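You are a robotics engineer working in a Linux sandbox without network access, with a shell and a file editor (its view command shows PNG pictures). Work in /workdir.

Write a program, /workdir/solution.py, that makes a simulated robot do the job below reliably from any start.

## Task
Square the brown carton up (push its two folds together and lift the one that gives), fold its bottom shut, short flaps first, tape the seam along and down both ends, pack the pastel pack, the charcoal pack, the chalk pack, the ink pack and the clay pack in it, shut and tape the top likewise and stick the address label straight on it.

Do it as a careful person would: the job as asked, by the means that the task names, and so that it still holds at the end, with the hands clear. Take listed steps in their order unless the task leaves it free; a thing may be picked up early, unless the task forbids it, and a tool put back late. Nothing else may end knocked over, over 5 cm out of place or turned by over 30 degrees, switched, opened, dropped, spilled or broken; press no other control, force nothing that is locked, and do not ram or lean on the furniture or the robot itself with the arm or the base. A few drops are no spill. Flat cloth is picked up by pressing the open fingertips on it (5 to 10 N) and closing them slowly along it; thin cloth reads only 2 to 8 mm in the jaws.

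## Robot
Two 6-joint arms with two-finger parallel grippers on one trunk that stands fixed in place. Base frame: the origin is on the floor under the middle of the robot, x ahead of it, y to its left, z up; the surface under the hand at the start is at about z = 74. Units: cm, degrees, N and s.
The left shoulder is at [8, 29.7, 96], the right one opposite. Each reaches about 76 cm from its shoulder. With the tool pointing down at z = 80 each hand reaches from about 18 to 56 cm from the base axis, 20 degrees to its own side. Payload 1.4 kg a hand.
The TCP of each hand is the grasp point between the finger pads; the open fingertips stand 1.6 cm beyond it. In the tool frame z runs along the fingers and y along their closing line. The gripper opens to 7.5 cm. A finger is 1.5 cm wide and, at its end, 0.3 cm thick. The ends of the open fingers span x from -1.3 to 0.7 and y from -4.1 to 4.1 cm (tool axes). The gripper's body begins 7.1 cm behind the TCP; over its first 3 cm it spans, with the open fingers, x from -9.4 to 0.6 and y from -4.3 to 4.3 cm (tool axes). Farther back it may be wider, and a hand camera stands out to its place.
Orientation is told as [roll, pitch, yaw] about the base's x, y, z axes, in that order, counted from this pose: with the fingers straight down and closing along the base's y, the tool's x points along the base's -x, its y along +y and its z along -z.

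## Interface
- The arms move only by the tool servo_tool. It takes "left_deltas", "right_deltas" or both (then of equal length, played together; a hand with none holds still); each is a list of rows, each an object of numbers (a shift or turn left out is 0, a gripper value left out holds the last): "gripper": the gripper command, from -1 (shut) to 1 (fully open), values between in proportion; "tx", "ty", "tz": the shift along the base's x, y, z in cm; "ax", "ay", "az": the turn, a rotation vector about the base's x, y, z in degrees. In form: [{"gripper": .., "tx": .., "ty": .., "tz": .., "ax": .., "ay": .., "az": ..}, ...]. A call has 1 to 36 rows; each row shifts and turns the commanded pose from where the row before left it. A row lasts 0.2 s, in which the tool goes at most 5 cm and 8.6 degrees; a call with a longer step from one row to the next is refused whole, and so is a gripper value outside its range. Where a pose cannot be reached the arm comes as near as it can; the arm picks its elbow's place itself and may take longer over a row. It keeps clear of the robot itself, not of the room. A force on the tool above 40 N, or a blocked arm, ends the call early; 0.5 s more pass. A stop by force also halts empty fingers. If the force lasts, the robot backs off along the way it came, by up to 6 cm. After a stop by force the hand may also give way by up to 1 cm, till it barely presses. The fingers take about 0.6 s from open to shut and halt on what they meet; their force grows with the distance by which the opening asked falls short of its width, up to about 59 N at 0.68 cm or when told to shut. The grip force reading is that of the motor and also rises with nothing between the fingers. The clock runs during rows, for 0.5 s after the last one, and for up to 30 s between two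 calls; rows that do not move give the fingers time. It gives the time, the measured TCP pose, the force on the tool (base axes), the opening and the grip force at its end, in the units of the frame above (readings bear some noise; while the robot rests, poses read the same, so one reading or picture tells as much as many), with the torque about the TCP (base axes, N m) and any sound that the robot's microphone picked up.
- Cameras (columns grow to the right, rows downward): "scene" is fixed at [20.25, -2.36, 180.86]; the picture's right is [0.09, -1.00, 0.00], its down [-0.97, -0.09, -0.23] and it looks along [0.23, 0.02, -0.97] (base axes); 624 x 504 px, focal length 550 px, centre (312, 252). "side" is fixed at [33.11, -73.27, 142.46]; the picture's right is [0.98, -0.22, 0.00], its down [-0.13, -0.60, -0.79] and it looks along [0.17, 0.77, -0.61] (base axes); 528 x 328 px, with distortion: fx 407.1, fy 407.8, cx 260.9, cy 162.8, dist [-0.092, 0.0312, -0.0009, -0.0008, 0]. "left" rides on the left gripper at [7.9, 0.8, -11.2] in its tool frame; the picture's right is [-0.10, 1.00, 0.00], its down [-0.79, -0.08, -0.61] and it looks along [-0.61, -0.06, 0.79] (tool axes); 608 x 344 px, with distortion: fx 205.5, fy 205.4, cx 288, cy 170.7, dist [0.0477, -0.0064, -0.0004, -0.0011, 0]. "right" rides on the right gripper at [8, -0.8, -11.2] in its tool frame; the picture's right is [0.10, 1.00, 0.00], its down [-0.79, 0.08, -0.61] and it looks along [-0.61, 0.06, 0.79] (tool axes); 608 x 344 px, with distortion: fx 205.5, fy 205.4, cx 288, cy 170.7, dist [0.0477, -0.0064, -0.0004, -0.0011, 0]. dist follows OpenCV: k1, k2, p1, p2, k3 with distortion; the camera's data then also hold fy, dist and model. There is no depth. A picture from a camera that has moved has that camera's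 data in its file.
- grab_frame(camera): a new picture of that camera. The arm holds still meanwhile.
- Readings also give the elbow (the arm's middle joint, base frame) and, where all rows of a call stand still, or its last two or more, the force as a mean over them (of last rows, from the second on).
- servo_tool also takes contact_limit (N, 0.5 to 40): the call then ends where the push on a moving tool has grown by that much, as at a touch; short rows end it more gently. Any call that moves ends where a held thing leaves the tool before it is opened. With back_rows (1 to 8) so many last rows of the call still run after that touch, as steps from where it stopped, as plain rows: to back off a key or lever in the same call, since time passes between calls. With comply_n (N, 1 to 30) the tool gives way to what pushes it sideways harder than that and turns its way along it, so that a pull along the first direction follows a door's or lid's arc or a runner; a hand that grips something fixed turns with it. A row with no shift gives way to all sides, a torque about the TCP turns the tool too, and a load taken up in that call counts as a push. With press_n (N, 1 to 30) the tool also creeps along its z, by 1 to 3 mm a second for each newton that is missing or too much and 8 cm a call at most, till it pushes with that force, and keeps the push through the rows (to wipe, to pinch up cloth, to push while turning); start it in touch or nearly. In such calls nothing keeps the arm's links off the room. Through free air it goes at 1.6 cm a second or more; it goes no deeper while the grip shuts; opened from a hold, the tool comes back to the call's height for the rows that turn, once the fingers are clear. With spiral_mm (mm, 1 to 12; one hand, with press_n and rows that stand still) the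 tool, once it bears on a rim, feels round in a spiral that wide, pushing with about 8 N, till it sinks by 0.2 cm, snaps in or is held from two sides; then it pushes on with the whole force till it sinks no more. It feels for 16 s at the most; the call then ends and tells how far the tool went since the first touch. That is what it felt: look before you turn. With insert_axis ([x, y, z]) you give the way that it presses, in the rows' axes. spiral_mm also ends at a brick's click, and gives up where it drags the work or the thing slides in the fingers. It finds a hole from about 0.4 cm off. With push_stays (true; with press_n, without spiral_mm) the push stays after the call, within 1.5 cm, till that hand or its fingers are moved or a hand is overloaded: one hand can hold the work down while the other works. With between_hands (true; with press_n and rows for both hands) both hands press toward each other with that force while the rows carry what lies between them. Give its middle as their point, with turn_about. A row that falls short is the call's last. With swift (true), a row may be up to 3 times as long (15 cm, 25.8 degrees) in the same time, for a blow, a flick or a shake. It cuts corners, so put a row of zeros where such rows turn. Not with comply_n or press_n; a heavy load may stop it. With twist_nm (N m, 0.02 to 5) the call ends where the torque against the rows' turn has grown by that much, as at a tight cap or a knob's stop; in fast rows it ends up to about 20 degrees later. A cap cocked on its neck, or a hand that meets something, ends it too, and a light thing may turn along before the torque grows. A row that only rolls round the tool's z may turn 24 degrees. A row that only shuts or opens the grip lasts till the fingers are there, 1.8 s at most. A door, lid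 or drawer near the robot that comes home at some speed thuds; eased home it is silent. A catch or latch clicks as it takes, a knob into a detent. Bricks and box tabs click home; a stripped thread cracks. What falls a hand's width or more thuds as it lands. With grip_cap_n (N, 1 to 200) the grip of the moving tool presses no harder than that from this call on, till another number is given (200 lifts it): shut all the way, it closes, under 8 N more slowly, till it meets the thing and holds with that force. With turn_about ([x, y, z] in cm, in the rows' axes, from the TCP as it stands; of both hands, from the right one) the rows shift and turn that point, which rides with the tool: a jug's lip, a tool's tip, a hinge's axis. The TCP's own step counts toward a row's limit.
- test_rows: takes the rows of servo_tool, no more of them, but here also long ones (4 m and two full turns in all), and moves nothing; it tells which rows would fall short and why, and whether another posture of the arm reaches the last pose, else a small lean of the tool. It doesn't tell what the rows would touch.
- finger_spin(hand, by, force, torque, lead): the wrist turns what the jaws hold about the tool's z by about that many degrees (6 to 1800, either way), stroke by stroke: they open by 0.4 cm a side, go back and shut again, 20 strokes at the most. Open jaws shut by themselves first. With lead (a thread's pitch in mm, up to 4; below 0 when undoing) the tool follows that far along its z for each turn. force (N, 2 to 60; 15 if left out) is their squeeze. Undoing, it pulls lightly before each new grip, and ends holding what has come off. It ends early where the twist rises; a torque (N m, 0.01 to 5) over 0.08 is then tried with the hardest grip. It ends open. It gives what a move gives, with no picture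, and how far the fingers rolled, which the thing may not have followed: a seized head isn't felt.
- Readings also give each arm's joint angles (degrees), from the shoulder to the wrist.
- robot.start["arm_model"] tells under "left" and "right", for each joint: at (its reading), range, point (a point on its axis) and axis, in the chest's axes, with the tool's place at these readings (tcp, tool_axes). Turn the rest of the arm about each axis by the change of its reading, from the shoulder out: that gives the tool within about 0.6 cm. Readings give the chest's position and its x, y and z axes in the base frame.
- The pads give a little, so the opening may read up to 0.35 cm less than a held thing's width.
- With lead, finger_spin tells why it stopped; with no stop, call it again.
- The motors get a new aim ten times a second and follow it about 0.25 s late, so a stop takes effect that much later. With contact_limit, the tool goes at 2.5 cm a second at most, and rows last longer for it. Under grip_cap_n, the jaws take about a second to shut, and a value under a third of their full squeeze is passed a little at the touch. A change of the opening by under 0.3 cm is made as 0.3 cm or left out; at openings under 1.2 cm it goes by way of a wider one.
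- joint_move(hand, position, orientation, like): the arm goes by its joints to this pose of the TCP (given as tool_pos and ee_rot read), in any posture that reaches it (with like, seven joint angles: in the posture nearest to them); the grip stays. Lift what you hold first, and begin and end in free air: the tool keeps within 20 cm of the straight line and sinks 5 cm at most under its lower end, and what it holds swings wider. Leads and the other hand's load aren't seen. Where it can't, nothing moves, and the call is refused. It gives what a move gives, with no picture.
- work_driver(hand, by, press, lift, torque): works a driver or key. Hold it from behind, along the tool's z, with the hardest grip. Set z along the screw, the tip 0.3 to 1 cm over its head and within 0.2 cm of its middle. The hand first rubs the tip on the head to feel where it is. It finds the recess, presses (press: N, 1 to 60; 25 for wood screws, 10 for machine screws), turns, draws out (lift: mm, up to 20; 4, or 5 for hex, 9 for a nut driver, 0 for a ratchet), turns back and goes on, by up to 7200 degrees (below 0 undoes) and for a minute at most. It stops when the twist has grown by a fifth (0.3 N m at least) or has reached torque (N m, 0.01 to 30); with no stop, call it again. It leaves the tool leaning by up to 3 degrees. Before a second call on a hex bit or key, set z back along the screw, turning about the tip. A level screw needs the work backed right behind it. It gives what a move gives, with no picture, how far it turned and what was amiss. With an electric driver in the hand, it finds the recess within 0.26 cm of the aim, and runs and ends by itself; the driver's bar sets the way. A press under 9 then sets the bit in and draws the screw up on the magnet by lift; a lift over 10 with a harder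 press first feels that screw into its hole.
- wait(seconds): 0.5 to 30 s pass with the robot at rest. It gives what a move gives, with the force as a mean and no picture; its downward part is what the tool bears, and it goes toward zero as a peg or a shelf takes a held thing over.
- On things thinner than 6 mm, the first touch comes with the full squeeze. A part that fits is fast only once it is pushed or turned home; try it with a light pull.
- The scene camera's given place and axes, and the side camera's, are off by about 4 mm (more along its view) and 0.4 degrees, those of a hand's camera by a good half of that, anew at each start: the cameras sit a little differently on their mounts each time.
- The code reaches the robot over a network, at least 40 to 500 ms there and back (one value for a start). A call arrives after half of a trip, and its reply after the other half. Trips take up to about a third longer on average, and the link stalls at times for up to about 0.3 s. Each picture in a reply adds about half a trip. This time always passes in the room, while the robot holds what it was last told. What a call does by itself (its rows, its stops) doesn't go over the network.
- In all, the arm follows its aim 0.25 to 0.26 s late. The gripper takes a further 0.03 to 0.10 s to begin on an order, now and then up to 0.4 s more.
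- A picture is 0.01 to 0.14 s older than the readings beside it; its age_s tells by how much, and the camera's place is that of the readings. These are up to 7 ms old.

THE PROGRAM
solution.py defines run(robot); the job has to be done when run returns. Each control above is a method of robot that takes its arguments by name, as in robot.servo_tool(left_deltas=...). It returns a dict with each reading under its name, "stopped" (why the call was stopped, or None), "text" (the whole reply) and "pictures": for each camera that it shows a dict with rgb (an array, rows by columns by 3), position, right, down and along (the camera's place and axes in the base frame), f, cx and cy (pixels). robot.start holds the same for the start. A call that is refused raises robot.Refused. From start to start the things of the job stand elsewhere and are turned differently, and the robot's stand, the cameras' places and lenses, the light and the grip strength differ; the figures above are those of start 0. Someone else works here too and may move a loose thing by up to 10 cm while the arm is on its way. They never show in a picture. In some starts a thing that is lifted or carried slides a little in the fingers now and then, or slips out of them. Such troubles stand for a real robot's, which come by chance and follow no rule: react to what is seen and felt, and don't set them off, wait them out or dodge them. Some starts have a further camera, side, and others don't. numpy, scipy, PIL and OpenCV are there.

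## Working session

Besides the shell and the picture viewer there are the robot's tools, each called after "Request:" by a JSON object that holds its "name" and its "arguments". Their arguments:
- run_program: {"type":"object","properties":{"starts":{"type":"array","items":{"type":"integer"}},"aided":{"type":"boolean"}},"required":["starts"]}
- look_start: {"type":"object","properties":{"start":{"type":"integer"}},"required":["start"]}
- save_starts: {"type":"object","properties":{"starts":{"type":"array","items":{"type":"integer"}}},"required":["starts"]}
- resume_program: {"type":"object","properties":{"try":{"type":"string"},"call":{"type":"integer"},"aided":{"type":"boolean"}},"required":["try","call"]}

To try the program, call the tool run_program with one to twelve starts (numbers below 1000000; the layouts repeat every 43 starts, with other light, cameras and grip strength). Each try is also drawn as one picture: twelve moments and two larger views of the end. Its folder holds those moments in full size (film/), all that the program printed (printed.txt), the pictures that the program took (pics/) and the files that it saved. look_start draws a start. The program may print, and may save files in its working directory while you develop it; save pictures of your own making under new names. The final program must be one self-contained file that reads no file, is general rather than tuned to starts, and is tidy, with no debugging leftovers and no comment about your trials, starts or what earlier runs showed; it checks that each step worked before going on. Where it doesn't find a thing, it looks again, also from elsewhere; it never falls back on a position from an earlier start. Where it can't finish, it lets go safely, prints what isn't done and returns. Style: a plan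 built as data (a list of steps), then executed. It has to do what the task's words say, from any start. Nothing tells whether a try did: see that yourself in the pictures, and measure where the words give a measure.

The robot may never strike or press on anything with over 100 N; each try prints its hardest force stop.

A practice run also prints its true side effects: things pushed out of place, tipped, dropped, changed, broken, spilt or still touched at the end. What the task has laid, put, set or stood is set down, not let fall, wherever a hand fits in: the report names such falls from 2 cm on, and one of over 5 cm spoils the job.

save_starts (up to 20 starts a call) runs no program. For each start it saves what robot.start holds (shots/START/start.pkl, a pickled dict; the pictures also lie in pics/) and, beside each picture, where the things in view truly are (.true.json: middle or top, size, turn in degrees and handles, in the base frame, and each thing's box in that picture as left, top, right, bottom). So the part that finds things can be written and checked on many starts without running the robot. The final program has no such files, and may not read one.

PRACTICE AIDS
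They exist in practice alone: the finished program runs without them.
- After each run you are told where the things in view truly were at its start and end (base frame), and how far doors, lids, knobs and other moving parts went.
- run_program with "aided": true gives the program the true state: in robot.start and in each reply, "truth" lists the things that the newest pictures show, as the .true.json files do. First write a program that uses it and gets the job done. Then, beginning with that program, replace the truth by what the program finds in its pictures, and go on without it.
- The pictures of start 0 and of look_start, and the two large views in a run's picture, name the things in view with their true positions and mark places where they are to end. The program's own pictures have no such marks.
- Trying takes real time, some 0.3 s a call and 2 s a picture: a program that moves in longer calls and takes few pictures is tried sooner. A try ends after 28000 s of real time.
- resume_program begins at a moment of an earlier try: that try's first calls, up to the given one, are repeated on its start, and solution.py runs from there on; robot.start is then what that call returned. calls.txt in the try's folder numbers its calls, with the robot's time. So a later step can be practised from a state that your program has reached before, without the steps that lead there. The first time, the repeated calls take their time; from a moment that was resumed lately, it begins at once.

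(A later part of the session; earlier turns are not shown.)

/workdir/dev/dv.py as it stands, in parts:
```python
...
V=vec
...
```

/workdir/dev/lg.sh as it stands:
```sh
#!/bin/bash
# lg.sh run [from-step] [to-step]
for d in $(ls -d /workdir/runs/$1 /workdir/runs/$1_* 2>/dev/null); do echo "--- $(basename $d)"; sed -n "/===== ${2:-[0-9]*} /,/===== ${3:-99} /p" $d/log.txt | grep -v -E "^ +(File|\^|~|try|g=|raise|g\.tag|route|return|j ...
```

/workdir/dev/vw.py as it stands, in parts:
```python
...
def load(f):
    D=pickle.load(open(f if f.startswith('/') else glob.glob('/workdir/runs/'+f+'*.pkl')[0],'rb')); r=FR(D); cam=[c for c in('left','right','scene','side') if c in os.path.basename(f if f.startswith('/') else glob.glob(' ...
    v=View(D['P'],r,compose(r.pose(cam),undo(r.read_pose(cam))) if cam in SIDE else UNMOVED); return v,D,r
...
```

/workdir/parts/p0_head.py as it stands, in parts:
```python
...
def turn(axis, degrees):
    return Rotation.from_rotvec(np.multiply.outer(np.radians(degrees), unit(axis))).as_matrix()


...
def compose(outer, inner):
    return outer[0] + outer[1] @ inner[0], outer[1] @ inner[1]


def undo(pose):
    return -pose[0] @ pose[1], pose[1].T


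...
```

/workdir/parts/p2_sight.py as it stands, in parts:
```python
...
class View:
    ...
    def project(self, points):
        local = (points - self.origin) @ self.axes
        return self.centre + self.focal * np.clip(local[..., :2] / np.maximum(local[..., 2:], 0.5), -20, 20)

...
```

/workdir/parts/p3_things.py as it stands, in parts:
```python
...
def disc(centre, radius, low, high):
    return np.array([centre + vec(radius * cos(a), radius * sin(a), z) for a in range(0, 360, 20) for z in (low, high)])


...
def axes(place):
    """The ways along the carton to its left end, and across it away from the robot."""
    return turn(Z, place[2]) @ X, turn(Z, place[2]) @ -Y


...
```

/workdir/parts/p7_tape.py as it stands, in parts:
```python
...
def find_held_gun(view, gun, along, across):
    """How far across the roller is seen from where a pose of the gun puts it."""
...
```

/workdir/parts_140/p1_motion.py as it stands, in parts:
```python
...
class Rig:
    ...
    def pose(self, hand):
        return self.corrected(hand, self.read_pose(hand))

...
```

View /workdir/v/m.png

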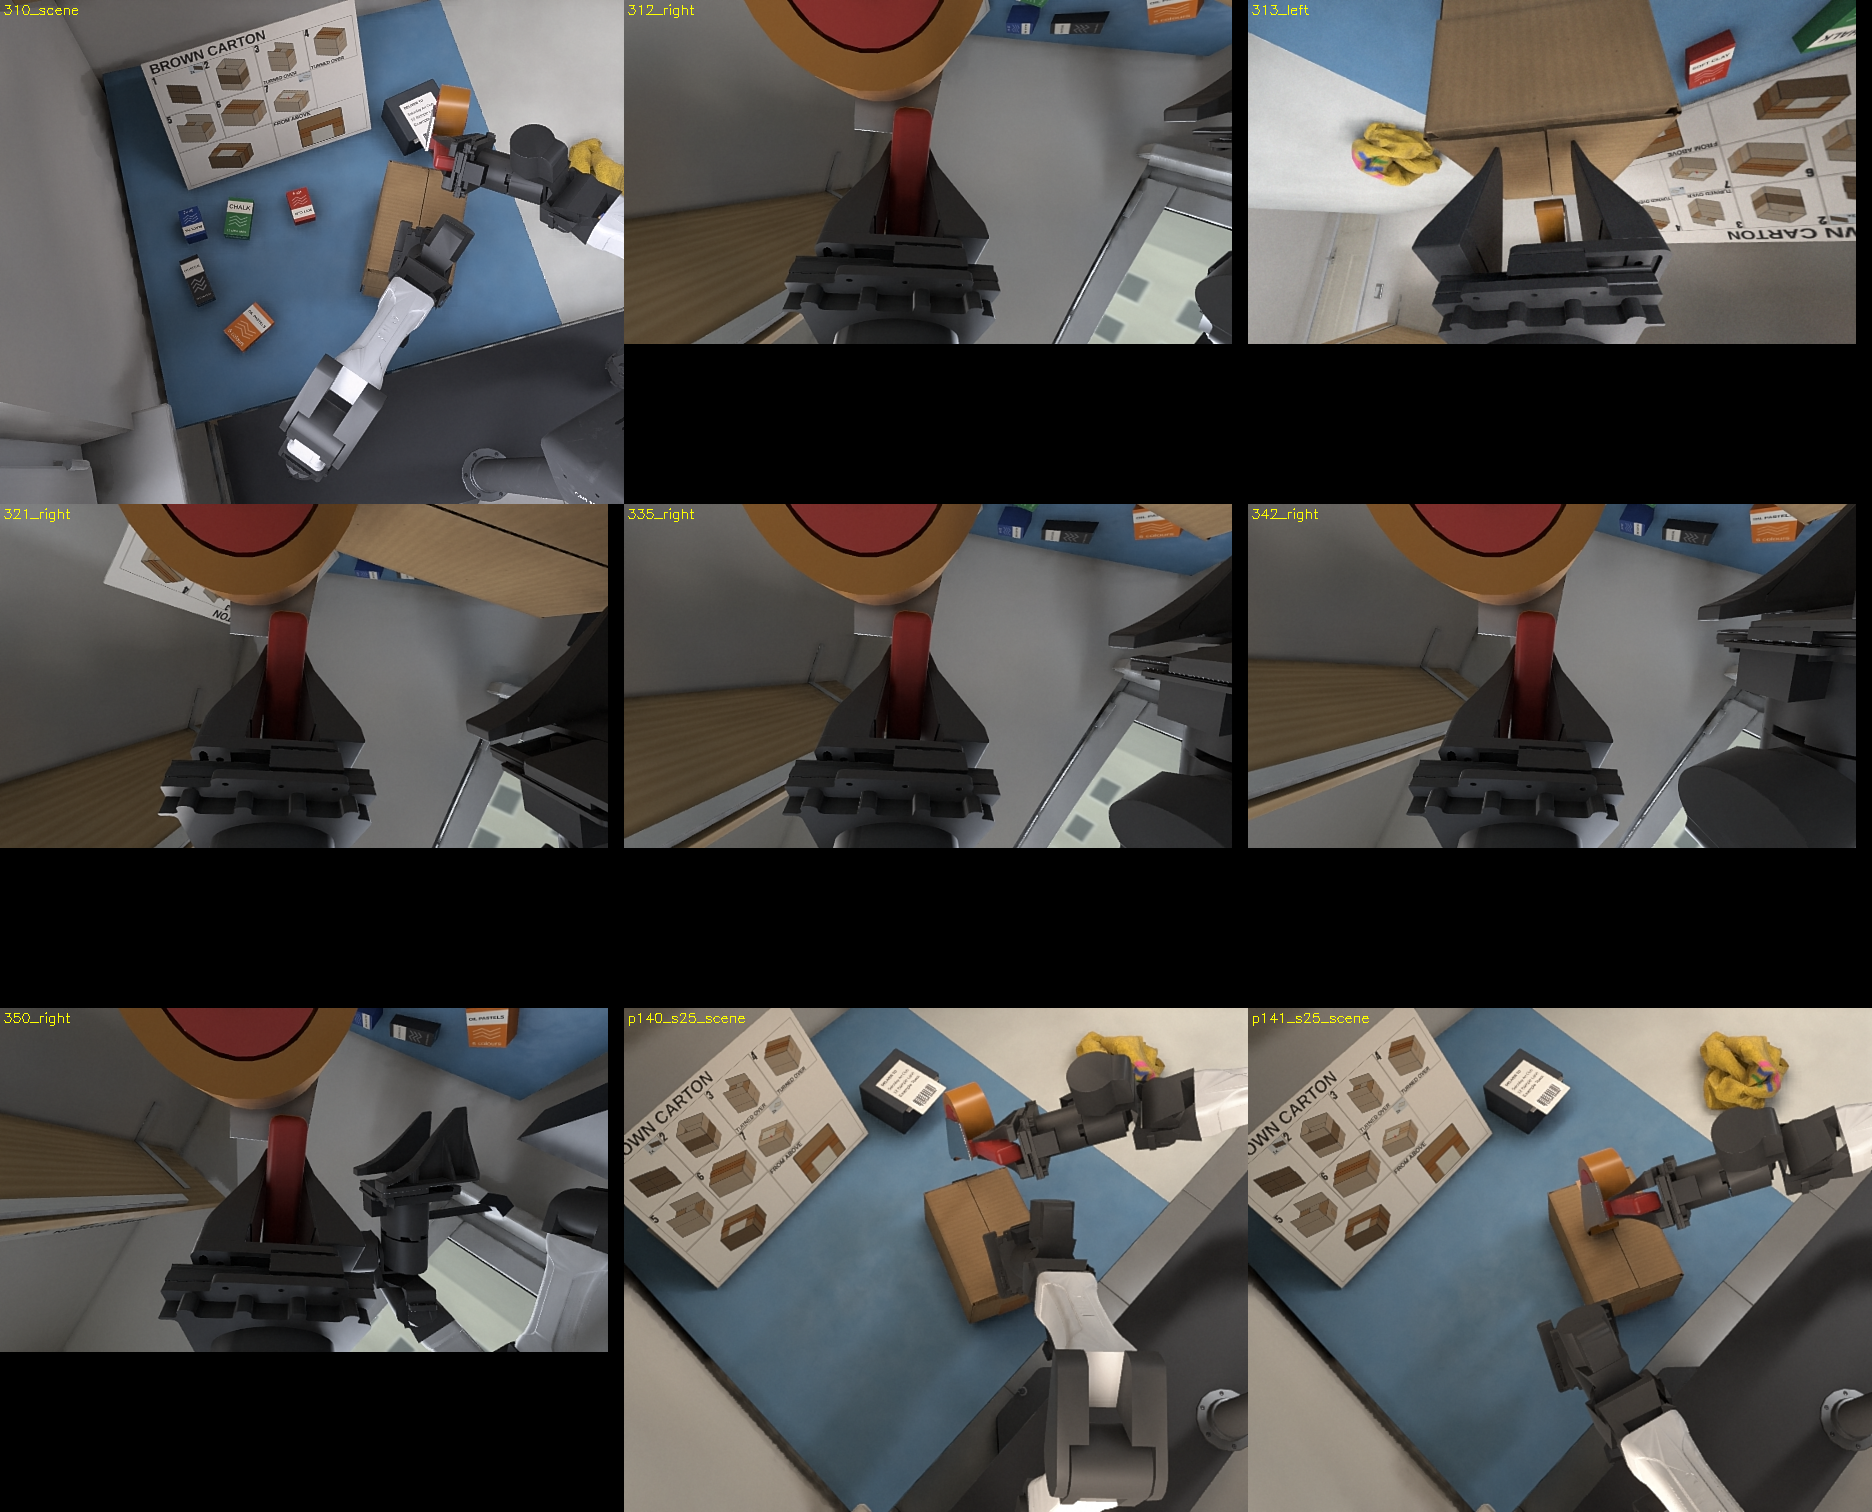

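```bash
cd /workdir; bash dev/lg.sh 146_start94 25 26 | cut -c1-150 | sed -n 14,100p; cat dev/vw.py
```

```text
[606 t1017] seam [0.8 0.3 -0.6] 
[607 t1019] seam [0.7 -0.2 -0.4] 
[608 t1019] seam [0.6 -0.5 -0.4] 
[609 t1019] lid 0.0 677 
[610 t1019] seek carton [41.3 0.3 154.5 90.6] err [0.6 0.8 0.5] bt90 ft91 lt100 rt99
[612 t1028] seek carton [41.3 0.2 154.3 91.2] 
[613 t1028] sight -1.1 -0.7 
[614 t1031] roller [-15.5 3.5 76. ] [-15.7 2.7 0.3] 0 None F [-3.2 -1.4 -5.6]
[615 t1033] roller [-16. -2.5 76. ] [-15. -2.9 0.2] 0.8 None F [0.9 -0.3 -2.9]
[616 t1033] roller [-15.7 -2.5 76. ] [-15.1 -3.4 0.3] 1.3 None F [1.6 0.2 -3.2]
[617 t1035] roller [-15.5 -5.3 76. ] [-14.9 -5.6 -0.1] 0.9 None F [0.3 -0.3 -2.8]
[618 t1038] roller [-12.6 -5.3 76. 7. ] [-12.4 -7.3 -0.1] 1.0 None F [10.1 -2.8 -4.4]
 SOUND [619] heard: rip
[619 t1040] roller [-12.4 -5.3 76. 6. 3. ] [-12.5 -6.1 0.4] 0.2 None F [7.4 -1.9 -4.4]
[620 t1041] roller [-12.4 -4.1 76. 6. 3. ] [-12.5 -5.4 0.5] 0.1 None F [6.3 -2.4 -6.6]
 SOUND [621] heard: snap, rip
[621 t1042] roller [-12.4 -2.9 76. 6. 3. ] [-12.5 -4.2 0.5] -0.1 None F [5. -3. -6.3]
[622 t1043] roller [-12.4 -1.7 76. 6. 3. ] [-12.5 -3. 0.5] -0.2 None F [5. -2.3 -6.5]
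 SOUND [623] heard: rip
[623 t1044] roller [-12.4 -0.5 74.7 6. 3. ] [-12.5 -1.6 0.5] -0.3 None F [4.5 -2.6 -6.3]
[624 t1045] roller [-12.4 0.7 73. 6. 3. ] [-11.6 1. 1.6] -0.3 None F [2.7 -1.8 -1.9]
 SOUND [625] heard: rip
[625 t1046] roller [-12.4 1.9 71. 4.5 3. ] [-7. 1.4 1.2] -1.4 None F [3.5 0.5 -2.9]
[626 t1049] roller [-10.4 1.2 69. 0. -6. ] [-9.8 1.2 -0.3] -1.4 None F [1.1 0.7 5.2]
[627 t1051] roller [-8.5 1.2 69. 0.5 -7. ] [-9.5 1.2 -0.1] -0.2 None F [2.8 0.3 6.2]
[628 t1052] roller [-6.5 1.2 69. 0.5 -7. ] [-8.3 1.1 0. ] 0.3 None F [3. -1.3 6.5]
[629 t1053] roller [-4.6 1.2 69. 0.5 -7. ] [-6.4 1.2 0.1] 0.5 None F [2.8 -0.1 5.6]
TROUBLE [629] Failed tape:376 > tape_up_first_end:324
Could not tape the top: the tape does not run
 SOUND [634] heard: snap
[636 t1071] gun down [22. -52. 53.] [0.2 -1.1 0.2] 
[638 t1074] rejoin left [0.1 -0.1 -0.9] [0.5 0.4 -0.7] 
[640 t1077] rejoin right [-0.2 0.3 -0.8] [0. 1. 0.8] 
===== 25 tape the top
[643 t1081] seek carton [41.4 0.2 154.9 92.4] err [0.7 0.8 0.9] bt90 ft91 rt99
[644 t1081] seek gun [23. -52.5 57.4 3. 8.5 -8.9] true [22.9 -53.7 0. ] 60.0 tilt 0
[645 t1081] seek gun [23.1 -52.4 57.6 2.7 6.5 -9.6] true [22.9 -53.7 0. ] 60.0 tilt 0
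[650 t1094] gun taken 2.4 [3.5 0. -0.8] [0. 0. -1.] [1. -0. 0.] [0.1 -0.2 0.1] 
[651 t1096] lifted 
[654 t1102] gun down [22. -52. 53.] [0.5 -0.6 2.4] 
[658 t1107] seek gun [22.1 -53.1 54.3] err [0.2 0.6 0.3]
[664 t1115] gun taken 2.2 [5. 0. -0.8] [0.4 0. -0.9] [0.9 -0. 0.4] [-0.1 0.7 -0.1] 
[665 t1117] lifted 
[666 t1117] seek carton [41.3 0.2 155.5 93.5] err [0.6 0.8 1.5] bt90 ft91 rt99
[668 t1120] seek carton [40.8 0.5 155.1 91. ] err [0.1 1. nan] bt90 ft91 lt100
[672 t1126] seam [1.4 0.5 -1.1] 
[673 t1127] seam [2. 0.7 -2. ] 
[674 t1128] seam [2. 0.7 -1.3] 
[675 t1129] seam [2.1 0.6 -0.8] 
[676 t1130] seam [0.3 0. -0.7] 
[677 t1131] seam [0.1 0.3 -0.7] 
[678 t1131] lid 0.0 581 
[679 t1131] seek carton [43.2 -1.3 155.8 92. ] 
[681 t1140] sight -0.8 -0.7 
[682 t1143] roller [-15.5 3.5 76. ] [-15.5 2.8 0. ] 0 None F [-4.3 -0.9 -5.3]
[683 t1144] roller [-16. -2.5 76. ] [-14.8 -2.7 0.1] 0.7 None F [-0.8 -0.4 -3. ]
[684 t1145] roller [-15.7 -2.5 76. ] [-14.8 -3.4 -0.1] 1.2 None F [1.3 0.1 -3.1]
[685 t1146] roller [-15.5 -5.3 76. ] [-14.5 -5.8 -0.4] 0.8 None F [0.9 -0.2 -4.1]
[686 t1150] roller [-12.6 -5.3 76. 7. ] [-12.1 -7.3 -0.2] 1.0 None F [10.3 -2.7 -4.1]
[687 t1151] roller [-12.1 -5.3 76. 6. 3. ] [-12.1 -6.1 0.1] 0.1 None F [9. -1.8 -5.6]
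 SOUND [688] heard: rip
[688 t1152] roller [-12.1 -4.1 76. 6. 3. ] [-12.2 -5.3 0.2] -0.0 None F [5.1 -2.2 -6.4]
 SOUND [689] heard: snap, rip
[689 t1153] roller [-12.1 -2.9 76. 6. 3. ] [-12.1 -4.1 0.2] -0.1 None F [5.3 -2.9 -5.8]
[690 t1154] roller [-12.1 -1.7 76. 6. 3. ] [-12.2 -2.9 0.2] -0.2 None F [5.6 -2.1 -6.1]
[691 t1155] roller [-12.1 -0.5 74.6 6. 3. ] [-12.1 -1.5 0.3] -0.2 None F [5.3 -2.5 -4.4]
 SOUND [692] heard: rip
[692 t1156] roller [-12.1 0.7 72.8 4.5 3. ] [-12.1 0.1 0.6] -0.4 None F [4.7 -1.9 -6.2]
 SOUND [693] heard: rip
[693 t1157] roller [-12.1 1.9 71. 4.5 3. ] [-9.2 2. 1.2] -0.8 None F [-0.6 0.2 -1.9]
[694 t1160] roller [-10.1 1.2 69. 0. -6. ] [-9.4 1.7 0.2] -0.8 None F [0.7 0.9 6.1]
[695 t1162] roller [-8.2 1.2 69. 0.5 -7. ] [-9.1 1.7 0.2] -0.6 None F [3. 1.2 5.6]
[696 t1163] roller [-6.4 1.2 69. 0.5 -7. ] [-7.8 1.6 0.1] -0.5 None F [3.3 0.6 5.5]
 SOUND [697] heard: rip
[697 t1164] roller [-4.6 1.2 69. 0.5 -7. ] [-6. 1.6 0.1] -0.3 None F [3.8 -0.7 5.3]
 SOUND [700] heard: rip, rip
[700 t1171] roller [-1. 1.2 62. 0.5 -7. ] [-1.7 1.6 0.3] -0.2 None F [1.9 0.1 5.5]
[701 t1171] sight -1.4 -0.1 
 SOUND [702] heard: rip
[702 t1173] roller [2.5 1.2 55. 0.5 -7. ] [2.1 1.6 0.9] -0.3 None F [2.7 0.6 4.4]
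[703 t1173] sight -1.4 -0.6 
 SOUND [704] heard: rip
[704 t1176] roller [6. 1.2 48. 0.5 -7. ] [6.1 1.6 0.9] -0.4 None F [0.9 -0.2 5.8]
[705 t1176] sight -1.8 -0.9 
[709 t1186] roller [7. 1.2 38. 0. -8. ] [6.6 1.4 1. ] -0.2 None F [0.9 -0.5 6.1]
[710 t1187] roller [7.8 1.2 38. 0. -8. ] [7. 1.4 0.9] 0.2 None F [1.7 -0.4 5.2]
[711 t1188] roller [8.6 1.2 38. 0. -8. ] [7.5 1.4 0.8] 0.5 None F [0.8 -2.5 4.9]
"""views of saved pictures"""
from dv import *
import dv
class FR(Rig):
    def __init__(s,D): s.reading=D['r']; s.errors=D['errors']; s.load=dict.fromkeys(SIDE,NO_LOAD)
def load(f):
    D=pickle.load(open(f if f.startswith('/') else glob.glob('/workdir/runs/'+f+'*.pkl')[0],'rb')); r=FR(D); cam=[c for c in('left','right','scene','side') if c in os.path.basename(f if f.startswith('/') else glob.glob('/workdir/runs/'+f+'*.pkl')[0]).split('_')[-1]][0]
    v=View(D['P'],r,compose(r.pose(cam),undo(r.read_pose(cam))) if cam in SIDE else UNMOVED); return v,D,r
def tc(D):
    T={t['name']:t for t in D['truth']}; g=type('G',(),{'truth':T}); c,yaw,sh,fl=true_carton(g,T); return V(*c[:2],yaw,sh) if c is not None else None
```

```bash
cd /workdir; cat parts/p4*
```

```text
# ---------------------------------------------------------------- looking round

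TIP = vec(0, 0, 1.6)
PARKED = {"left": (vec(11, 11, 99), turn(Z, -80) @ DOWN), "right": (vec(11, -47, 99), turn(Z, -80) @ DOWN)}
ASIDE = (vec(30, 28, 97), turn(Z, -40) @ DOWN)
# Joint angles, the same for both arms: high ones to search from, and unlike ones that show how far the joints are off.
LOOKOUTS = np.array([(0, 0, 82, 86, 90, 0), (25, 12, 72, 84, 90, -5), (15, -18, 100, 84, 90, 35)])
POSTURES = np.array([(-7, 41, 75, 75, 38, 0), (8, 17, 103, 34, 62, 67), (43, 24, 84, 55, 72, 89), (55, 25, 92, 68, 117, 41),
                     (20, 7, 117, 46, 91, 37), (34, -4, 134, 25, 113, -20), (29, 12, 112, 65, 95, -75), (21, 31, 77, 61, 91, -35)])
LASTING_ERRORS, PASSING_ERRORS = vec(1.5, 1.5, 1.5, 4, 2.5, 3, 2, 1.2, 0.8), vec(0.25, 0.25, 0.25, 0.6, 0.6, 0.5, 0.1, 0.1, 0.1)


def leaning(towards, lean, roll=0):
    """Tool axes with the fingers leant from straight down towards a heading; unrolled, the camera is underneath."""
    return turn(Z, towards) @ turn(Y, -lean) @ DOWN @ turn(Z, roll)


def margin(hand, *poses):
    return inverse(hand, *stacked(poses))[1].min()


def footprint(place, size, z=TABLE + 1):
    """Points that cover a thing's outline at a height."""
    return on(place, [(x * size[0], y * size[1], 0) for x in np.linspace(-0.5, 0.5, 5) for y in (-0.5, 0, 0.5)], z)


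class Job(Rig):
    """The robot with what it knows of the things."""

    def __init__(self, robot):
        super().__init__(robot)
        self.front, self.work, self.pack_taken_at, self.loosened, self.places = None, None, None, False, {}
        self.crease, self.flaps, self.anchors, self.grasp, self.skew = BOTTOM_UP, dict.fromkeys(FLAPS, 0), set(), None, 0
        self.failures, self.off_across = 0, 0
        self.solids["wall"] = block((50, 47, 110), (90, 5, 60))
        self.solids["things"] = block((60, 0, TABLE), (45, 70, 8))

    def picture(self, camera):
        return self.call("grab_frame", camera=camera)["pictures"][camera]

    def view(self, camera="scene"):
        picture = self.picture(camera)
        return View(picture, self, compose(self.pose(camera), undo(self.read_pose(camera))) if camera in SIDE else UNMOVED)

    def views(self, name):
        """Looks at a thing: first as the arms are, then with them out of the way, then from elsewhere."""
        yield self.view()
        self.park(*[hand for hand in SIDE if not self.held[hand]])
        yield self.view()
        if "side" in self.robot.start["pictures"]:
            yield self.view("side")
        hand = "right" if name in ("gun", "label") else "left"
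        for q in LOOKOUTS:
            if not self.held[hand] and self.clearance(hand, q) > 2:
                self.travel(hand, forward(hand, q)[:2], hold=2)
                yield self.view(hand)

    def park(self, *hands):
        for hand in hands:
            if norm(self.aim[hand][0] - PARKED[hand][0]) > 3:
                self.travel(hand, PARKED[hand])

    def room(self, hand, poses, width=0, ignore=()):
        """The least joint margin and the least gap of an arm at these poses."""
        q, margins = inverse(hand, *stacked(poses))
        return margins.min(), self.clearance(hand, q, width, ignore, other=False).min() if margins.min() > 0 else 0

    def gap(self, points, *ignore):
        return min(block_distance(solid, points).min() for name, solid in self.solids.items() if not name.startswith(("table", *ignore)))

    def note(self, name, place):
        """Keeps a thing's place, and its bulk as something to keep clear of."""
        self.places[name] = place
        if name in PACKS:
            self.solids[name] = standing(place, PACKS[name][1])
        elif name == "flat":
            self.solids["carton"] = standing(place, (37.5, 25, 1.2))
        elif name == "tube":
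            self.solids["carton"] = standing(place, (23.5, 25, 15.8))
        elif name == "carton":
            self.solids["carton"] = standing(place, (22.8, 15.8, self.crease + LID - TABLE + max(FLAP * cos(min(self.flaps.values())), 1.2)))
        elif name == "label":
            self.solids["feeder"] = standing((*on(place, (2.6, 0, 0))[:2], place[2]), (12, 12, LABEL_Z - TABLE))
        elif name == "gun":
            bulk = {"handle": block(X, (7, 1.2, 1.6)), "nose": block((21, -2, 0), (3.75, 2.75, 2.9)), "plate": block((11, 1, -2.75), (5.5, 2.8, 0.2)),
                    **{f"roll {yaw}": block(ROLL, (4.9, 2.8, 2.7), turn(Z, yaw)) for yaw in (0, 60, 120)}}
            self.solids.update({f"gun {part}": (*compose(gun_pose(place), solid), solid[2]) for part, solid in bulk.items()})

    def forget(self, name):
        self.solids = {key: solid for key, solid in self.solids.items() if not key.startswith(name)}

    def on_table(self, spot):
        return self.front < spot[0] < self.front + 55 and -25 < spot[1] < 55 and all(
            block_distance(self.solids[name], at_height(spot, TABLE + 2)) > -1 for name in ("wall", "board", "carton") if name in self.solids)

    def seek(self, view, name):
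        """Looks for a thing in one picture, and notes it. Tells whether it was seen."""
        if name in PACKS:
            view.blank(*[(centre, rotation, half + 0.8) for key, (centre, rotation, half) in self.solids.items() if key.startswith(("feeder", "gun"))])
            place = find_pack(view, name, self.on_table)
        elif name == "tube":
            place = find_brown(view, tube_shape, self.places[name], 0.5)
            place = place if place is not None and abs(place[3] - 90) < 25 else None
        elif name == "carton":
            view.blank(*[block(self.spot("right", ball[:3]), [ball[3] + 0.5] * 3) for ball in self.load["right"]])
            place = find_brown(view, lambda values: carton_shape(values, self.crease, self.flaps), self.places[name])
        elif name == "label":
            place = find_label(view, least=0.88 - 0.15 * self.failures)
        elif name == "gun" and self.failures:
            place = find_fallen_gun(view)
        else:
            place = {"flat": find_flat, "gun": find_gun}[name](view, self.places.get(name))
        dbg(self, "seek", name, place)
        if place is not None:
            self.note(name, place)
        return place is not None

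    def find(self, name):
        if not any(self.seek(view, name) for view in self.views(name)):
            raise Failed(f"the {name} is nowhere to be seen")
        return self.places[name]

    def seek_near(self, name):
        """Looks at a pack with the left hand's camera, else from elsewhere. Tells how far it is from where it was."""
        known, here = self.places[name], self.aim["left"]
        place = find_pack(self.view("left"), name, lambda spot: around(known, 18)(spot) and self.on_table(spot))
        dbg(self, "seek near", name, place)
        if place is None:
            self.park("left")
            place = self.find(name)
            self.travel("left", here, hold=1)
        self.note(name, place)
        return norm((place - known)[:2])

    def moved(self, name, by=1.5):
        """Looks again as the arms are, and tells whether a thing is no longer where it was."""
        known = self.places[name]
        return self.seek(self.view(), name) and max(norm(self.places[name][:2] - known[:2]), abs(self.places[name][2] - known[2]) / 5) > by


class Sighting:
    """A hand camera's picture, which tells how far the outlines of things on the mat lie from where they should."""

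    def __init__(self, hand, pose, view):
        self.hand, self.view, self.q = hand, view, inverse(hand, *pose)[0]
        self.mount = compose(undo(pose), (view.origin, view.axes))
        mat, hidden = (view.colours == COLOURS.index("mat")).astype(np.uint8), view.colours == HIDDEN
        mat = cv2.morphologyEx(cv2.morphologyEx(mat, cv2.MORPH_OPEN, np.ones((3, 3))), cv2.MORPH_CLOSE, np.ones((3, 3)))
        hidden[[0, -1]] = hidden[:, [0, -1]] = True
        mat = mat[tuple(distance_transform_edt(hidden, return_indices=True)[1])] > 0
        self.inside = cv2.GaussianBlur(np.where(mat, distance_transform_edt(mat) - 0.5, 0.5 - distance_transform_edt(~mat)), (0, 0), 1)
        self.free = distance_transform_edt(~hidden)

    def sample(self, image, points, errors):
        """A picture's values at points, for an arm with these errors."""
        self.view.origin, self.view.axes = compose(truly(self.hand, self.q, errors), self.mount)
        return map_coordinates(image, self.view.project(points).T[::-1], order=1, mode="nearest")

    def misses(self, solids, errors):
        """How far inside the mat the solids' outlines lie, in pixels, and how that grows with each error."""
        parts = [corners(solid) for solid in solids]
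        points = np.vstack([np.linspace(part[i], part[i ^ bit], int(norm(part[i] - part[i ^ bit]) / 1.2) + 2)[1:-1]
                            for part in parts for i in range(8) for bit in (1, 2, 4) if i & bit])
        points = points[(self.sample(self.free, points, errors) > 3) & (self.view.depth(points) > 3)]
        points = points[self.sample(cv2.distanceTransform(self.view.outline(parts), cv2.DIST_L2, 3), points, errors) < 1.1]
        slopes = [self.sample(self.inside, points, errors + step) - self.sample(self.inside, points, errors - step) for step in np.eye(9) / 10]
        return self.sample(self.inside, points, errors), 5 * np.array(slopes).T


def fit_errors(sightings, flat, packs):
    """How far an arm's joints and place are off, and the share of the outlines that then fits.

    Each posture has errors of its own besides, from play and sag.
    """
    spread = np.r_[LASTING_ERRORS, np.tile(PASSING_ERRORS, len(sightings))]
    values, pick = np.zeros(len(spread)), np.eye(len(spread)).reshape(-1, 9, len(spread))
    for scale in np.geomspace(40, 1, 24):
        normal, pull, fitting = np.diag(spread ** -2), -values / spread ** 2, []
        for each, mix in zip(sightings, pick[0] + pick[1:]):
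            misses, slopes = each.misses(flat + packs * int(scale < 6), mix @ values)
            weighted = (slopes @ mix).T / (1 + (misses / scale) ** 2) ** 2 / (2 * min(scale, 10)) ** 2
            normal, pull = normal + weighted @ slopes @ mix, pull - weighted @ misses
            fitting += list(abs(misses) < 2)
        values += np.linalg.solve(normal, pull)
    return values[:9], sum(fitting) / max(len(fitting), 200)


def calibrate(job, hand):
    """Looks at the things in several postures, and so learns where a hand truly is."""
    sightings = []
    for q in POSTURES:
        job.travel(hand, forward(hand, q)[:2], width=0, hold=2)
        picture = job.picture(hand)
        sightings.append(Sighting(hand, job.read_pose(hand), View(picture, job)))
    job.park(hand)
    errors, fitting = fit_errors(sightings, flat_panels(job.places["flat"]), [job.solids[name] for name in PACKS])
    dbg(job, "errors", errors, 100 * fitting)
    if job.moved("flat", 0.8) or fitting < 0.35:
        raise Failed(f"the {hand} hand's pictures do not agree with the scene camera's")
    job.errors[hand] = errors
    job.aim[hand] = job.corrected(hand, job.asked[hand])


def choose_work_place(job):
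    """The spot where the carton can turn freely, in good reach and with room for the gun's nose at its right end."""
    def cost(spot):
        outline = np.vstack([footprint((*spot, yaw), (22.8, 15.8)) for yaw in (90, 120, TAPING_YAW)])
        nose = on((*spot, TAPING_YAW), [(s, 0, 5) for s in (-14, -17)], TABLE)
        return (norm((spot - (41, 0)) * (1, 0.7)) + 4 * max(0, job.front + 9.5 - spot[0])
                + 4 * max(0, 2 - job.gap(outline, "carton", "body", "gun", *PACKS)) + 4 * max(0, 3 - job.gap(nose, "carton", "gun", *PACKS)))

    return min((vec(x, y) for x in np.arange(39, 44, 0.5) for y in np.arange(-2, 2.6, 0.5)), key=cost)


def survey(job):
    """Finds the room and all the things."""
    job.park(*SIDE)
    view = job.view()
    job.front, solids = find_room(view)
    job.solids.update(solids)
    for name in [name for name in ("flat", "label", "gun", *PACKS) if not job.seek(view, name)]:
        job.find(name)
    job.forget("things")
    job.work = choose_work_place(job)
    dbg(job, "work", job.work, job.front)
```

```bash
cd /workdir; sed -n '/^def let_go/,$p' parts/p9*; cat > dev/hs.py <<'E'
"""first sights: overlay"""
from vw import *
import re
ims=[]
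for a in sys.argv[1:]:
    v,D,r=load(a); gun=compose(r.pose('right'),undo(REVERSED)); along,across=axes(D['places']['carton'])
    got={}
    def cap(view,best,share,count): got.update(best=best,share=share)
    dv.dbg=cap; seen=find_held_gun(v,gun,along,across); b=got['best']
    def placed(values, points): return gun[0] + gun[1] @ ROLL + values[0] * along + values[1] * across + (points - ROLL) @ (turn(along, values[2]) @ gun[1]).T
    G=[t for t in D['truth'] if t['name']=='red tape gun'][0]; H=V(*G['handles'][0]); C=V(*G['centre'])
    print(a,'seen %.1f'%seen,b,got['share'],'true handle off',((H-gun[0])@np.array([along,across,Z]).T),'centre-handle across %.2f'%((C-H)@across),'nominal x across %.2f'%(9.5*gun[1][:,0]@across))
    k=4; im=cv2.resize(v.rgb[:,:,::-1],None,fx=k,fy=k,interpolation=cv2.INTER_CUBIC)
    face = 2.5 * np.sign((v.origin - gun[0]) @ gun[1][:, 2])
    for P,c in ((disc(ROLL, 3.6, face, face),(0,0,255)),(disc(ROLL, 5.3, -2.4, 2.4),(0,255,255)),(disc(ROLLER, 1.2, face, face),(0,255,0))):
        cv2.polylines(im,[cv2.convexHull(((v.project(placed(b,P))+0.5)*k).astype(np.int32))],True,c,1)
    c=(v.project(gun[0]+gun[1]@ROLL)*k).astype(int); ims.append(im[max(c[1]-200,0):,max(c[0]-220,0):][:480,:480])
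while len(ims)%4: ims.append(0*ims[0])
cv2.imwrite('/workdir/v/m.png',np.vstack([np.hstack(ims[i:i+4]) for i in range(0,len(ims),4)]))
E
cd dev; export OMP_NUM_THREADS=1; python3 hs.py 146_start97/p127 146_start97/p140 146_start97/p141 146_start97/p142
```

```text
def let_go(job):
    """Eases every push, puts down what the hands carry, and draws them back."""
    job.follow({hand: [job.pose(hand)] for hand in SIDE}, speed=1.5, may_stop=True)
    job.anchors.clear()
    job.adrift.update(SIDE)
    for hand in SIDE:
        if job.width(hand) < 1 and job.held[hand] != "label":
            job.hold(hand, None)
        if job.width(hand) > 0.1 and not job.held[hand]:
            job.grip(hand, min(job.width(hand) + 2, OPEN))
        if norm(job.aim[hand][0] - PARKED[hand][0]) > 3:
            withdraw(job, hand)
    if job.held["right"] == "gun":
        put_gun(job, choose_lay_place(job))
    if job.held["left"]:
        put_pack_back(job)
    job.park(*SIDE)


def attempt(job, words, step, *arguments):
    """Runs a step. Where it goes wrong, it tells the trouble."""
    try:
        step(job, *arguments)
    except Exception as trouble:
        dbg(job, "trouble")
        print(f"Could not {words}: {trouble}")
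        return trouble
    return None


def execute(job, number=0):
    """Goes through the plan, with three tries for each step. Tells what is not done."""
    tries, undone = [0] * len(PLAN), []
    while number < len(PLAN):
        dbg(job, "step", number)
        job.failures = tries[number]
        trouble = attempt(job, *PLAN[number])
        if trouble is None:
            dbg(job, "done", number)
            number += 1
            continue
        for _ in range(2):
            if attempt(job, "let go", let_go) is None:
                break
        tries[number] += 1
        if tries[number] < 3:
            number -= getattr(trouble, "back", 0)
        else:
            last = number + 1 if PLAN[number][1] in (check_tape, return_gun) else len(PLAN) - ("gun home" in job.places)
            undone += [words for words, *_ in PLAN[number:last]]
            number = last
    return undone


def run(robot):
    undone = execute(Job(robot))
    print("Not done: " + "; ".join(undone) if undone else "The carton is packed, taped and labelled.")
146_start97/p127 seen -2.9 [ 0.   -0.59 11.04] 0.6991655687307862 true handle off [ 0.28  0.68 -0.4 ] centre-handle across -0.00 nominal x across -0.14
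146_start97/p140 seen -2.4 [ 0.03 -0.59  8.56] 0.7407030056036679 true handle off [ 0.44  0.69 -0.33] centre-handle across -0.38 nominal x across -0.42
146_start97/p141 seen -0.6 [-0.36  0.02  2.73] 0.5986739469578783 true handle off [ 0.42  0.75 -0.13] centre-handle across -0.04 nominal x across -0.00
146_start97/p142 seen -0.6 [-0.47 -0.06  2.64] 0.6336738288129623 true handle off [ 0.36  0.74 -0.24] centre-handle across -0.06 nominal x across 0.02
```

View /workdir/v/m.png

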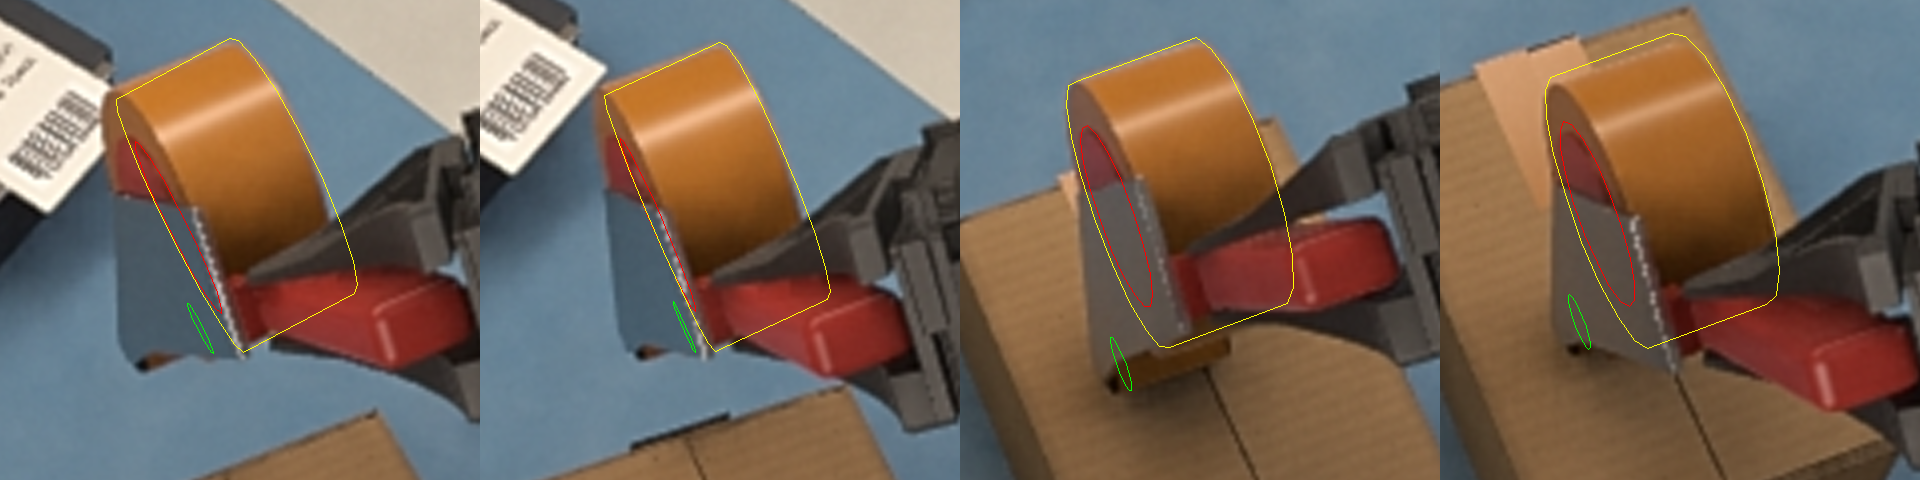

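```bash
cd /workdir; cat parts/p3*
```

```text
# ---------------------------------------------------------------- the things; a place is (x, y, yaw)

PACKS = {"pastel": ("orange", vec(8.5, 5.6, 2.4)), "charcoal": ("dark", vec(10, 4, 2.2)),
         "chalk": ("green", vec(8.2, 5.2, 2.8)), "ink": ("blue", vec(6.2, 4.2, 4)), "clay": ("red", vec(7, 4.5, 2.4))}
LABEL, LABEL_Z = vec(11.4, 7.6, 0), 81.5
GUN_Z, ROLL, ROLLER, GUN_WEIGHT_AT = 76.9, vec(13, 2.6, 0), vec(23.5, -3.5, 0), vec(11, 1, 0)
HANDLE = block((0.3, 0, 0), (6.3, 1.15, 1.6))
HALF_LONG, HALF_SHORT, FLAP = 11.2, 7.7, 7.5
FLAPS = ("left", "right", "near", "far")
BOTTOM_UP, UPRIGHT, LID = 91.3, 83.9, 0.55  # the heights of the upper short flaps' creases, and of the shut lid over them


def on(place, local, z=0):
    """Points given in a place's own axes, their heights counted from z."""
    return vec(place[0], place[1], z) + np.asarray(local) @ turn(Z, place[2]).T


def standing(place, size, floor=TABLE):
    return block((place[0], place[1], floor + size[2] / 2), vec(*size) / 2, turn(Z, place[2]))


def disc(centre, radius, low, high):
    return np.array([centre + vec(radius * cos(a), radius * sin(a), z) for a in range(0, 360, 20) for z in (low, high)])


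def flat_panels(place):
    panels = ((7.5, 22, 25.3, 0.2), (-11, 15, 24.5, 0.4), (11, 15, 24.5, 0.8), (-7.5, 22, 25.3, 1.1))
    return [block(on(place, (s, 0, up), TABLE), (long / 2, wide / 2, 0.18), turn(Z, place[2])) for s, long, wide, up in panels]


def flat_shape(place):
    return [corners(panel) for panel in flat_panels(place)]


def gun_handle(place):
    return [on(place, corners(HANDLE), GUN_Z), on(place, disc(ROLL, 3.6, 2.7, 2.8), GUN_Z)]


def gun_roll(place):
    return [on(place, disc(ROLL, 5.3, -2.4, 2.4), GUN_Z)]


def gun_pose(place):
    """The place of a gun that does not lie flat goes on with its rise, its pitch and its roll."""
    x, y, yaw, rise, pitch, roll = (*place, 0, 0, 0)[:6]
    return vec(x, y, GUN_Z + rise), Rotation.from_euler("ZYX", (yaw, pitch, roll), degrees=True).as_matrix()


def prism(outline, low, high):
    return np.array([(x, y, z) for x, y in outline for z in (low, high)])


STEEL, HUB, TAPE, GRIP = 1, 2, 3, 4
GUN_PARTS = [(prism([(5.5, -1.8), (5.5, 3.8), (16, 3.8), (23.7, -3.3), (23, -4.4)], -2.9, -2.6), STEEL), (disc(ROLL, 3.6, -2.5, -2.4), HUB),
             (prism([(18, 4), (18, 3), (24.7, -3.5), (23.5, -4.7)], -2.4, 2.4), TAPE), (disc(ROLL, 5.3, -2.4, 2.4), TAPE),
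             (corners(HANDLE), GRIP), (disc(ROLL, 3.6, 2.4, 2.7), HUB)]


def gun_shape(place):
    point, rotation = gun_pose(place)
    return [point + part @ rotation.T for part, _ in GUN_PARTS]


def over_table(parts):
    return min(part[:, 2].min() for part in parts) - TABLE


def label_shape(place, z=LABEL_Z):
    return [corners(standing(place, LABEL, z))]


def middle(points):
    return points[:, :2].mean(0)


def find_flat(view, near=None):
    """The place of the flat carton; its yaw runs along its length, to the left."""
    weights = view.weights(brown=1, mat=-1)
    spots = [near[:2]] if near is not None else [middle(p) for p in view.patches(TABLE, 60, "brown") if middle(p)[0] < 70]
    starts = [(x + dx, y + dy, yaw) for x, y in spots[:3] for dx in (-4, 0, 4) for dy in (-4, 0, 4) for yaw in range(50, 131, 10)]
    if starts:
        place = view.fit([(flat_shape, weights)], starts, (2, 2, 5))
        rim = on(place, [(21.5 * side, 4 * i, 1) for side in (-1, 1) for i in range(-2, 3)]
                 + [(5 * i, 15.5 * side, 1) for side in (-1, 1) for i in range(-3, 4)], TABLE)
        if view.share(flat_shape(place), "brown")[0] > 0.85 and np.mean(view.colour_at(rim) == "brown") < 0.2:
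            return place
    return None


def axes(place):
    """The ways along the carton to its left end, and across it away from the robot."""
    return turn(Z, place[2]) @ X, turn(Z, place[2]) @ -Y


def tube_shape(place):
    """The walls of the squared carton that lies on a long side; a fourth value is the angle at its corners."""
    along, across = axes(place)
    foot = [at_height(place, TABLE) + side * HALF_LONG * along for side in (-1, 1)]
    ring = foot + [point + 2 * HALF_SHORT * (sin(place[3]) * Z + cos(place[3]) * along) for point in foot[::-1]]
    return [np.array([point + end * across for point in (ring[i - 1], ring[i]) for end in (-12.4, 12.4)]) for i in range(4)]


def carton_shape(place, crease, flaps):
    """The standing carton with its flaps folded by these angles; a fourth value is the angle at its corners."""
    a, b = turn(Z, place[2] + (90 - place[3]) / 2) @ X * HALF_LONG, turn(Z, place[2] + (90 + place[3]) / 2) @ X * HALF_SHORT
    parts, floor = [], []
    for out, edge, angle in zip((a, -a, b, -b), (b, b, a, a), (flaps[name] for name in FLAPS)):
        rim = at_height(place, crease + 0.2) + out + np.array([edge, -edge])
        inward = -unit(out - edge * (out @ edge) / (edge @ edge))
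        floor.append(rim - (crease + 0.2 - TABLE) * Z)
        parts += [np.vstack([rim, floor[-1]]), np.vstack([rim, rim + FLAP * (cos(angle) * Z + sin(angle) * inward)])]
    return parts + [np.vstack(floor)] * (crease == UPRIGHT)


def find_brown(view, shape, near, slack=4):
    """The place and corner angle with which a shape of the carton fits the picture."""
    weights = view.weights(brown=1, orange=0.5, mat=-1)
    expected, scale = np.r_[near[:3], 90], vec(1, 1, 4, slack)
    far = [middle(patch) for patch in view.patches(TABLE + 10, 80, "brown", "orange") if norm(middle(patch) - near[:2]) < 25]
    for starts in ([expected + (x, y, yaw, 0) for x in (-2, 0, 2) for y in (-2, 0, 2) for yaw in (-10, 0, 10)],
                   [(x, y, near[2] + yaw, 90) for x, y in far[:2] for yaw in range(-90, 90, 15)]):
        if starts:
            place = view.fit([(shape, weights)], starts, (1, 1, 4, 4), lambda values: 4 * np.abs((values - expected) / scale).sum())
            bare, count = view.share(shape(place), "mat")
            brown = view.share(shape(place), "brown", "orange")[0]
            if bare < 0.06 and brown > 0.55 and count > 0.15 * view.outline(shape(place)).sum():
                return place
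    return None


def find_pack(view, name, likely, floor=TABLE):
    """The place of a pack that lies flat at a height, at a spot that is likely."""
    colour, size = PACKS[name]

    def shape(place, grown=0):
        return [corners(standing(place, size + (grown, grown, 0), floor))]

    def band(place):
        return [on(place, size * [(x, y, 1) for x in (0.14, 0.42) for y in (-0.46, 0.46)], floor)]

    body = view.weights(-1, **{"grey": 0.3, "white": 0.3, "brown": -0.7, colour: 1})
    layers = [(shape, 1.3 * body), (lambda place: shape(place, 1.6), -0.3 * body), (band, view.weights(white=0.7, **{colour: -0.7}))]
    best, best_mark = None, 0.55
    for x, y in [spot for spot in view.spots(floor + size[2], 4, colour) if likely(spot)][:8]:
        starts = [(x + d * cos(yaw), y + d * sin(yaw), yaw) for yaw in range(0, 360, 20) for d in (0, 1.5, 3)]
        place = view.fit(layers, starts, (1, 1, 8))
        (own, count), (wide, wide_count) = (view.share(shape(place, grown), colour, "white", "grey") for grown in (0, 2.4))
        spill = (wide * wide_count - own * count) / max(wide_count - count, 1)
        mark = min(own, 3 * view.share(shape(place), colour)[0], 0.2 + view.share(band(place), "white", "grey")[0],
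                   1.3 * count / max(view.outline(shape(place)).sum(), 1)) - 0.6 * max(spill - 0.25, 0)
        if mark > best_mark and all(likely(on(place, (side * size[0] / 2, 0, 0))[:2]) for side in (-1, 1)):
            best, best_mark = place, mark
    return best


def find_gun(view, near=None):
    """The place of the tape gun's handle; its yaw points to the nose."""
    layers = [(gun_handle, view.weights(-1, red=1)), (gun_roll, view.weights(-1, red=0.5, orange=1, yellow=0.5, brown=0.4))]
    spots = [middle(patch) for patch in view.patches(GUN_Z + 2, 8, "red")]
    starts = [(*(spot - turn(Z, yaw)[:2] @ part), yaw) for spot in spots for part in (0 * ROLL, ROLL) for yaw in range(-180, 180, 15)]
    starts = starts if near is None else [near[:3]] + [start for start in starts if norm(near[:2] - start[:2]) < 14]
    if starts:
        place = view.fit(layers, starts, (1, 1, 5))
        (red, count), (roll, _) = view.share(gun_handle(place)[:1], "red"), view.share(gun_roll(place), "red", "orange", "brown")
        if red > 0.7 and roll > 0.7 and count > 0.4 * view.outline(gun_handle(place)[:1]).sum() > 0:
            return place
    return None


def find_fallen_gun(view):
    """The place of a tape gun that may lie anywhere, and any way up."""
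    def painted(place):
        point, rotation = gun_pose(place)
        order = 1 if (view.origin - point) @ rotation[:, 2] > 0 else -1
        return view.outline(gun_shape(place)[::order], [paint for _, paint in GUN_PARTS][::order])

    def cost(place, worst=-2):
        paints, height = painted(place), over_table(gun_shape(place))
        left, top, wide, high = cv2.boundingRect(paints)
        box = np.s_[top:top + high, left:left + wide]
        return max(15 * height, -100 * height) - np.maximum(weights, worst)[paints[box], view.colours[box]].sum()

    def starts(roll):
        for pitch in (-20, 0, 20):
            rise = -over_table(gun_shape((0, 0, 0, 0, pitch, roll)))
            for pixel, part, yaw in product(pixels, (0 * ROLL, ROLL + Y), range(0, 360, 15)):
                point, rotation = gun_pose((0, 0, yaw, rise, pitch, roll))
                point = point + rotation @ part
                yield (*(view.on_level(pixel, point[2]) - point)[:2], yaw, rise, pitch, roll)

    def agrees(place):
        paints = painted(place) * (view.colours != HIDDEN)
        marks = [weights[paint, view.colours[paints == paint]] for paint in (GRIP, TAPE)]
        return all(len(mark) > 150 and np.mean(mark > 0) > least for mark, least in zip(marks, (0.72, 0.55)))

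    red, steps = colour_weights(-1.5, red=2, orange=-0.5), (1, 1, 6, 2, 10, 20)
    weights = np.array([0 * red, colour_weights(-0.7, grey=0.3, white=0.2, dark=0.2), red, colour_weights(-1, orange=1, brown=0.1, yellow=-0.4), red])
    pixels = [view.project(patch.mean(0)) for patch in view.patches(GUN_Z, 5, "red") if middle(patch)[1] < 12][:3]
    fits = [descend(cost, [descend(partial(cost, worst=-0.2), starts(roll), steps)], steps) for roll in (-90, 0, 90, 180) if pixels]
    place = min(filter(agrees, fits), key=cost, default=None)
    dbg(view, min(fits, key=cost, default=None) if place is None else place, [cost(f) for f in fits], [agrees(f) for f in fits])
    lies_flat = place is not None and gun_pose(place)[1][2, 2] > cos(14) and place[3] < 1.5
    return find_gun(view, place) if lies_flat else place


def find_label(view, z=LABEL_Z, near=None, least=0.75):
    """The place of the address label; its yaw runs along its length."""
    weights = view.weights(-1, white=1, grey=-0.2, dark=-0.5)
    best, best_mark = None, least
    for patch in view.patches(z, 25, "white"):
        x, y = middle(patch)
        if np.ptp(patch, axis=0).max() > 20 or (norm(near[:2] - (x, y)) > 14 if near is not None else not (45 < x < 95 and -45 < y < 5)):
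            continue
        place = view.fit([(lambda p: label_shape(p, z), weights)], [(x, y, yaw) for yaw in range(-90, 90, 10)], (1, 1, 5))
        rim = on(place, [(x, y, 0) for x in range(-2, 7) for y in (-4.8, 4.8)], z)
        mark = view.share(label_shape(place, z), "white", "grey")[0] - np.mean(view.colour_at(rim) == "white")
        if mark > best_mark:
            best, best_mark = vec(place[0], place[1], wrap(place[2], 180)), mark
    return best


def find_room(view):
    """The table's front edge, and solids for the wall, its window sill, the board and the cloth."""
    patches = view.patches(TABLE, 40, "mat")
    if not patches:
        raise Failed("the table is not in view")
    mat = np.vstack([patch for patch in patches if abs(middle(patch)[1] - 5) < 50 and 15 < middle(patch)[0] < 95])
    front, left = np.percentile(mat[:, 0], 0.3), np.percentile(mat[:, 1], 99.8)
    lines = np.arange(0, 31, 3)
    ends = np.array([np.max(mat[abs(mat[:, 1] - y) < 1, 0], initial=55) for y in lines])
    slope = np.median([(ends[j] - ends[i]) / (lines[j] - lines[i]) for j in range(len(lines)) for i in range(j)])
    board = (np.median(ends - slope * lines), 0, -np.degrees(np.arctan(np.clip(slope, -0.3, 0.3))))
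    right = max([y for y in range(-20, 0) if view.colour_at(on(board, (3.5, y, 0), TABLE)) == "mat"], default=-20)
    solids = {"wall": block((50, max(left, 40) + 6, 110), (90, 5, 60)), "sill": block((front - 37.5, max(left, 40), 98), (40, 5, 3)),
              "board": block(on(board, (5, right + 30, 95)), (5, 30, 21), turn(Z, board[2]))}
    cloth = [patch for patch in view.patches(TABLE + 2, 25, "yellow") if middle(patch)[1] < -30]
    low, high = np.percentile(cloth[0], (0.5, 99.5), axis=0) if cloth else (vec(35, -70, 76), vec(65, -42, 76))
    solids["cloth"] = block((low + high) / 2, (high - low) / 2 + (0, 0, 3))
    return front, solids


def around(place, distance):
    return lambda spot: norm(spot - place[:2]) < distance
```

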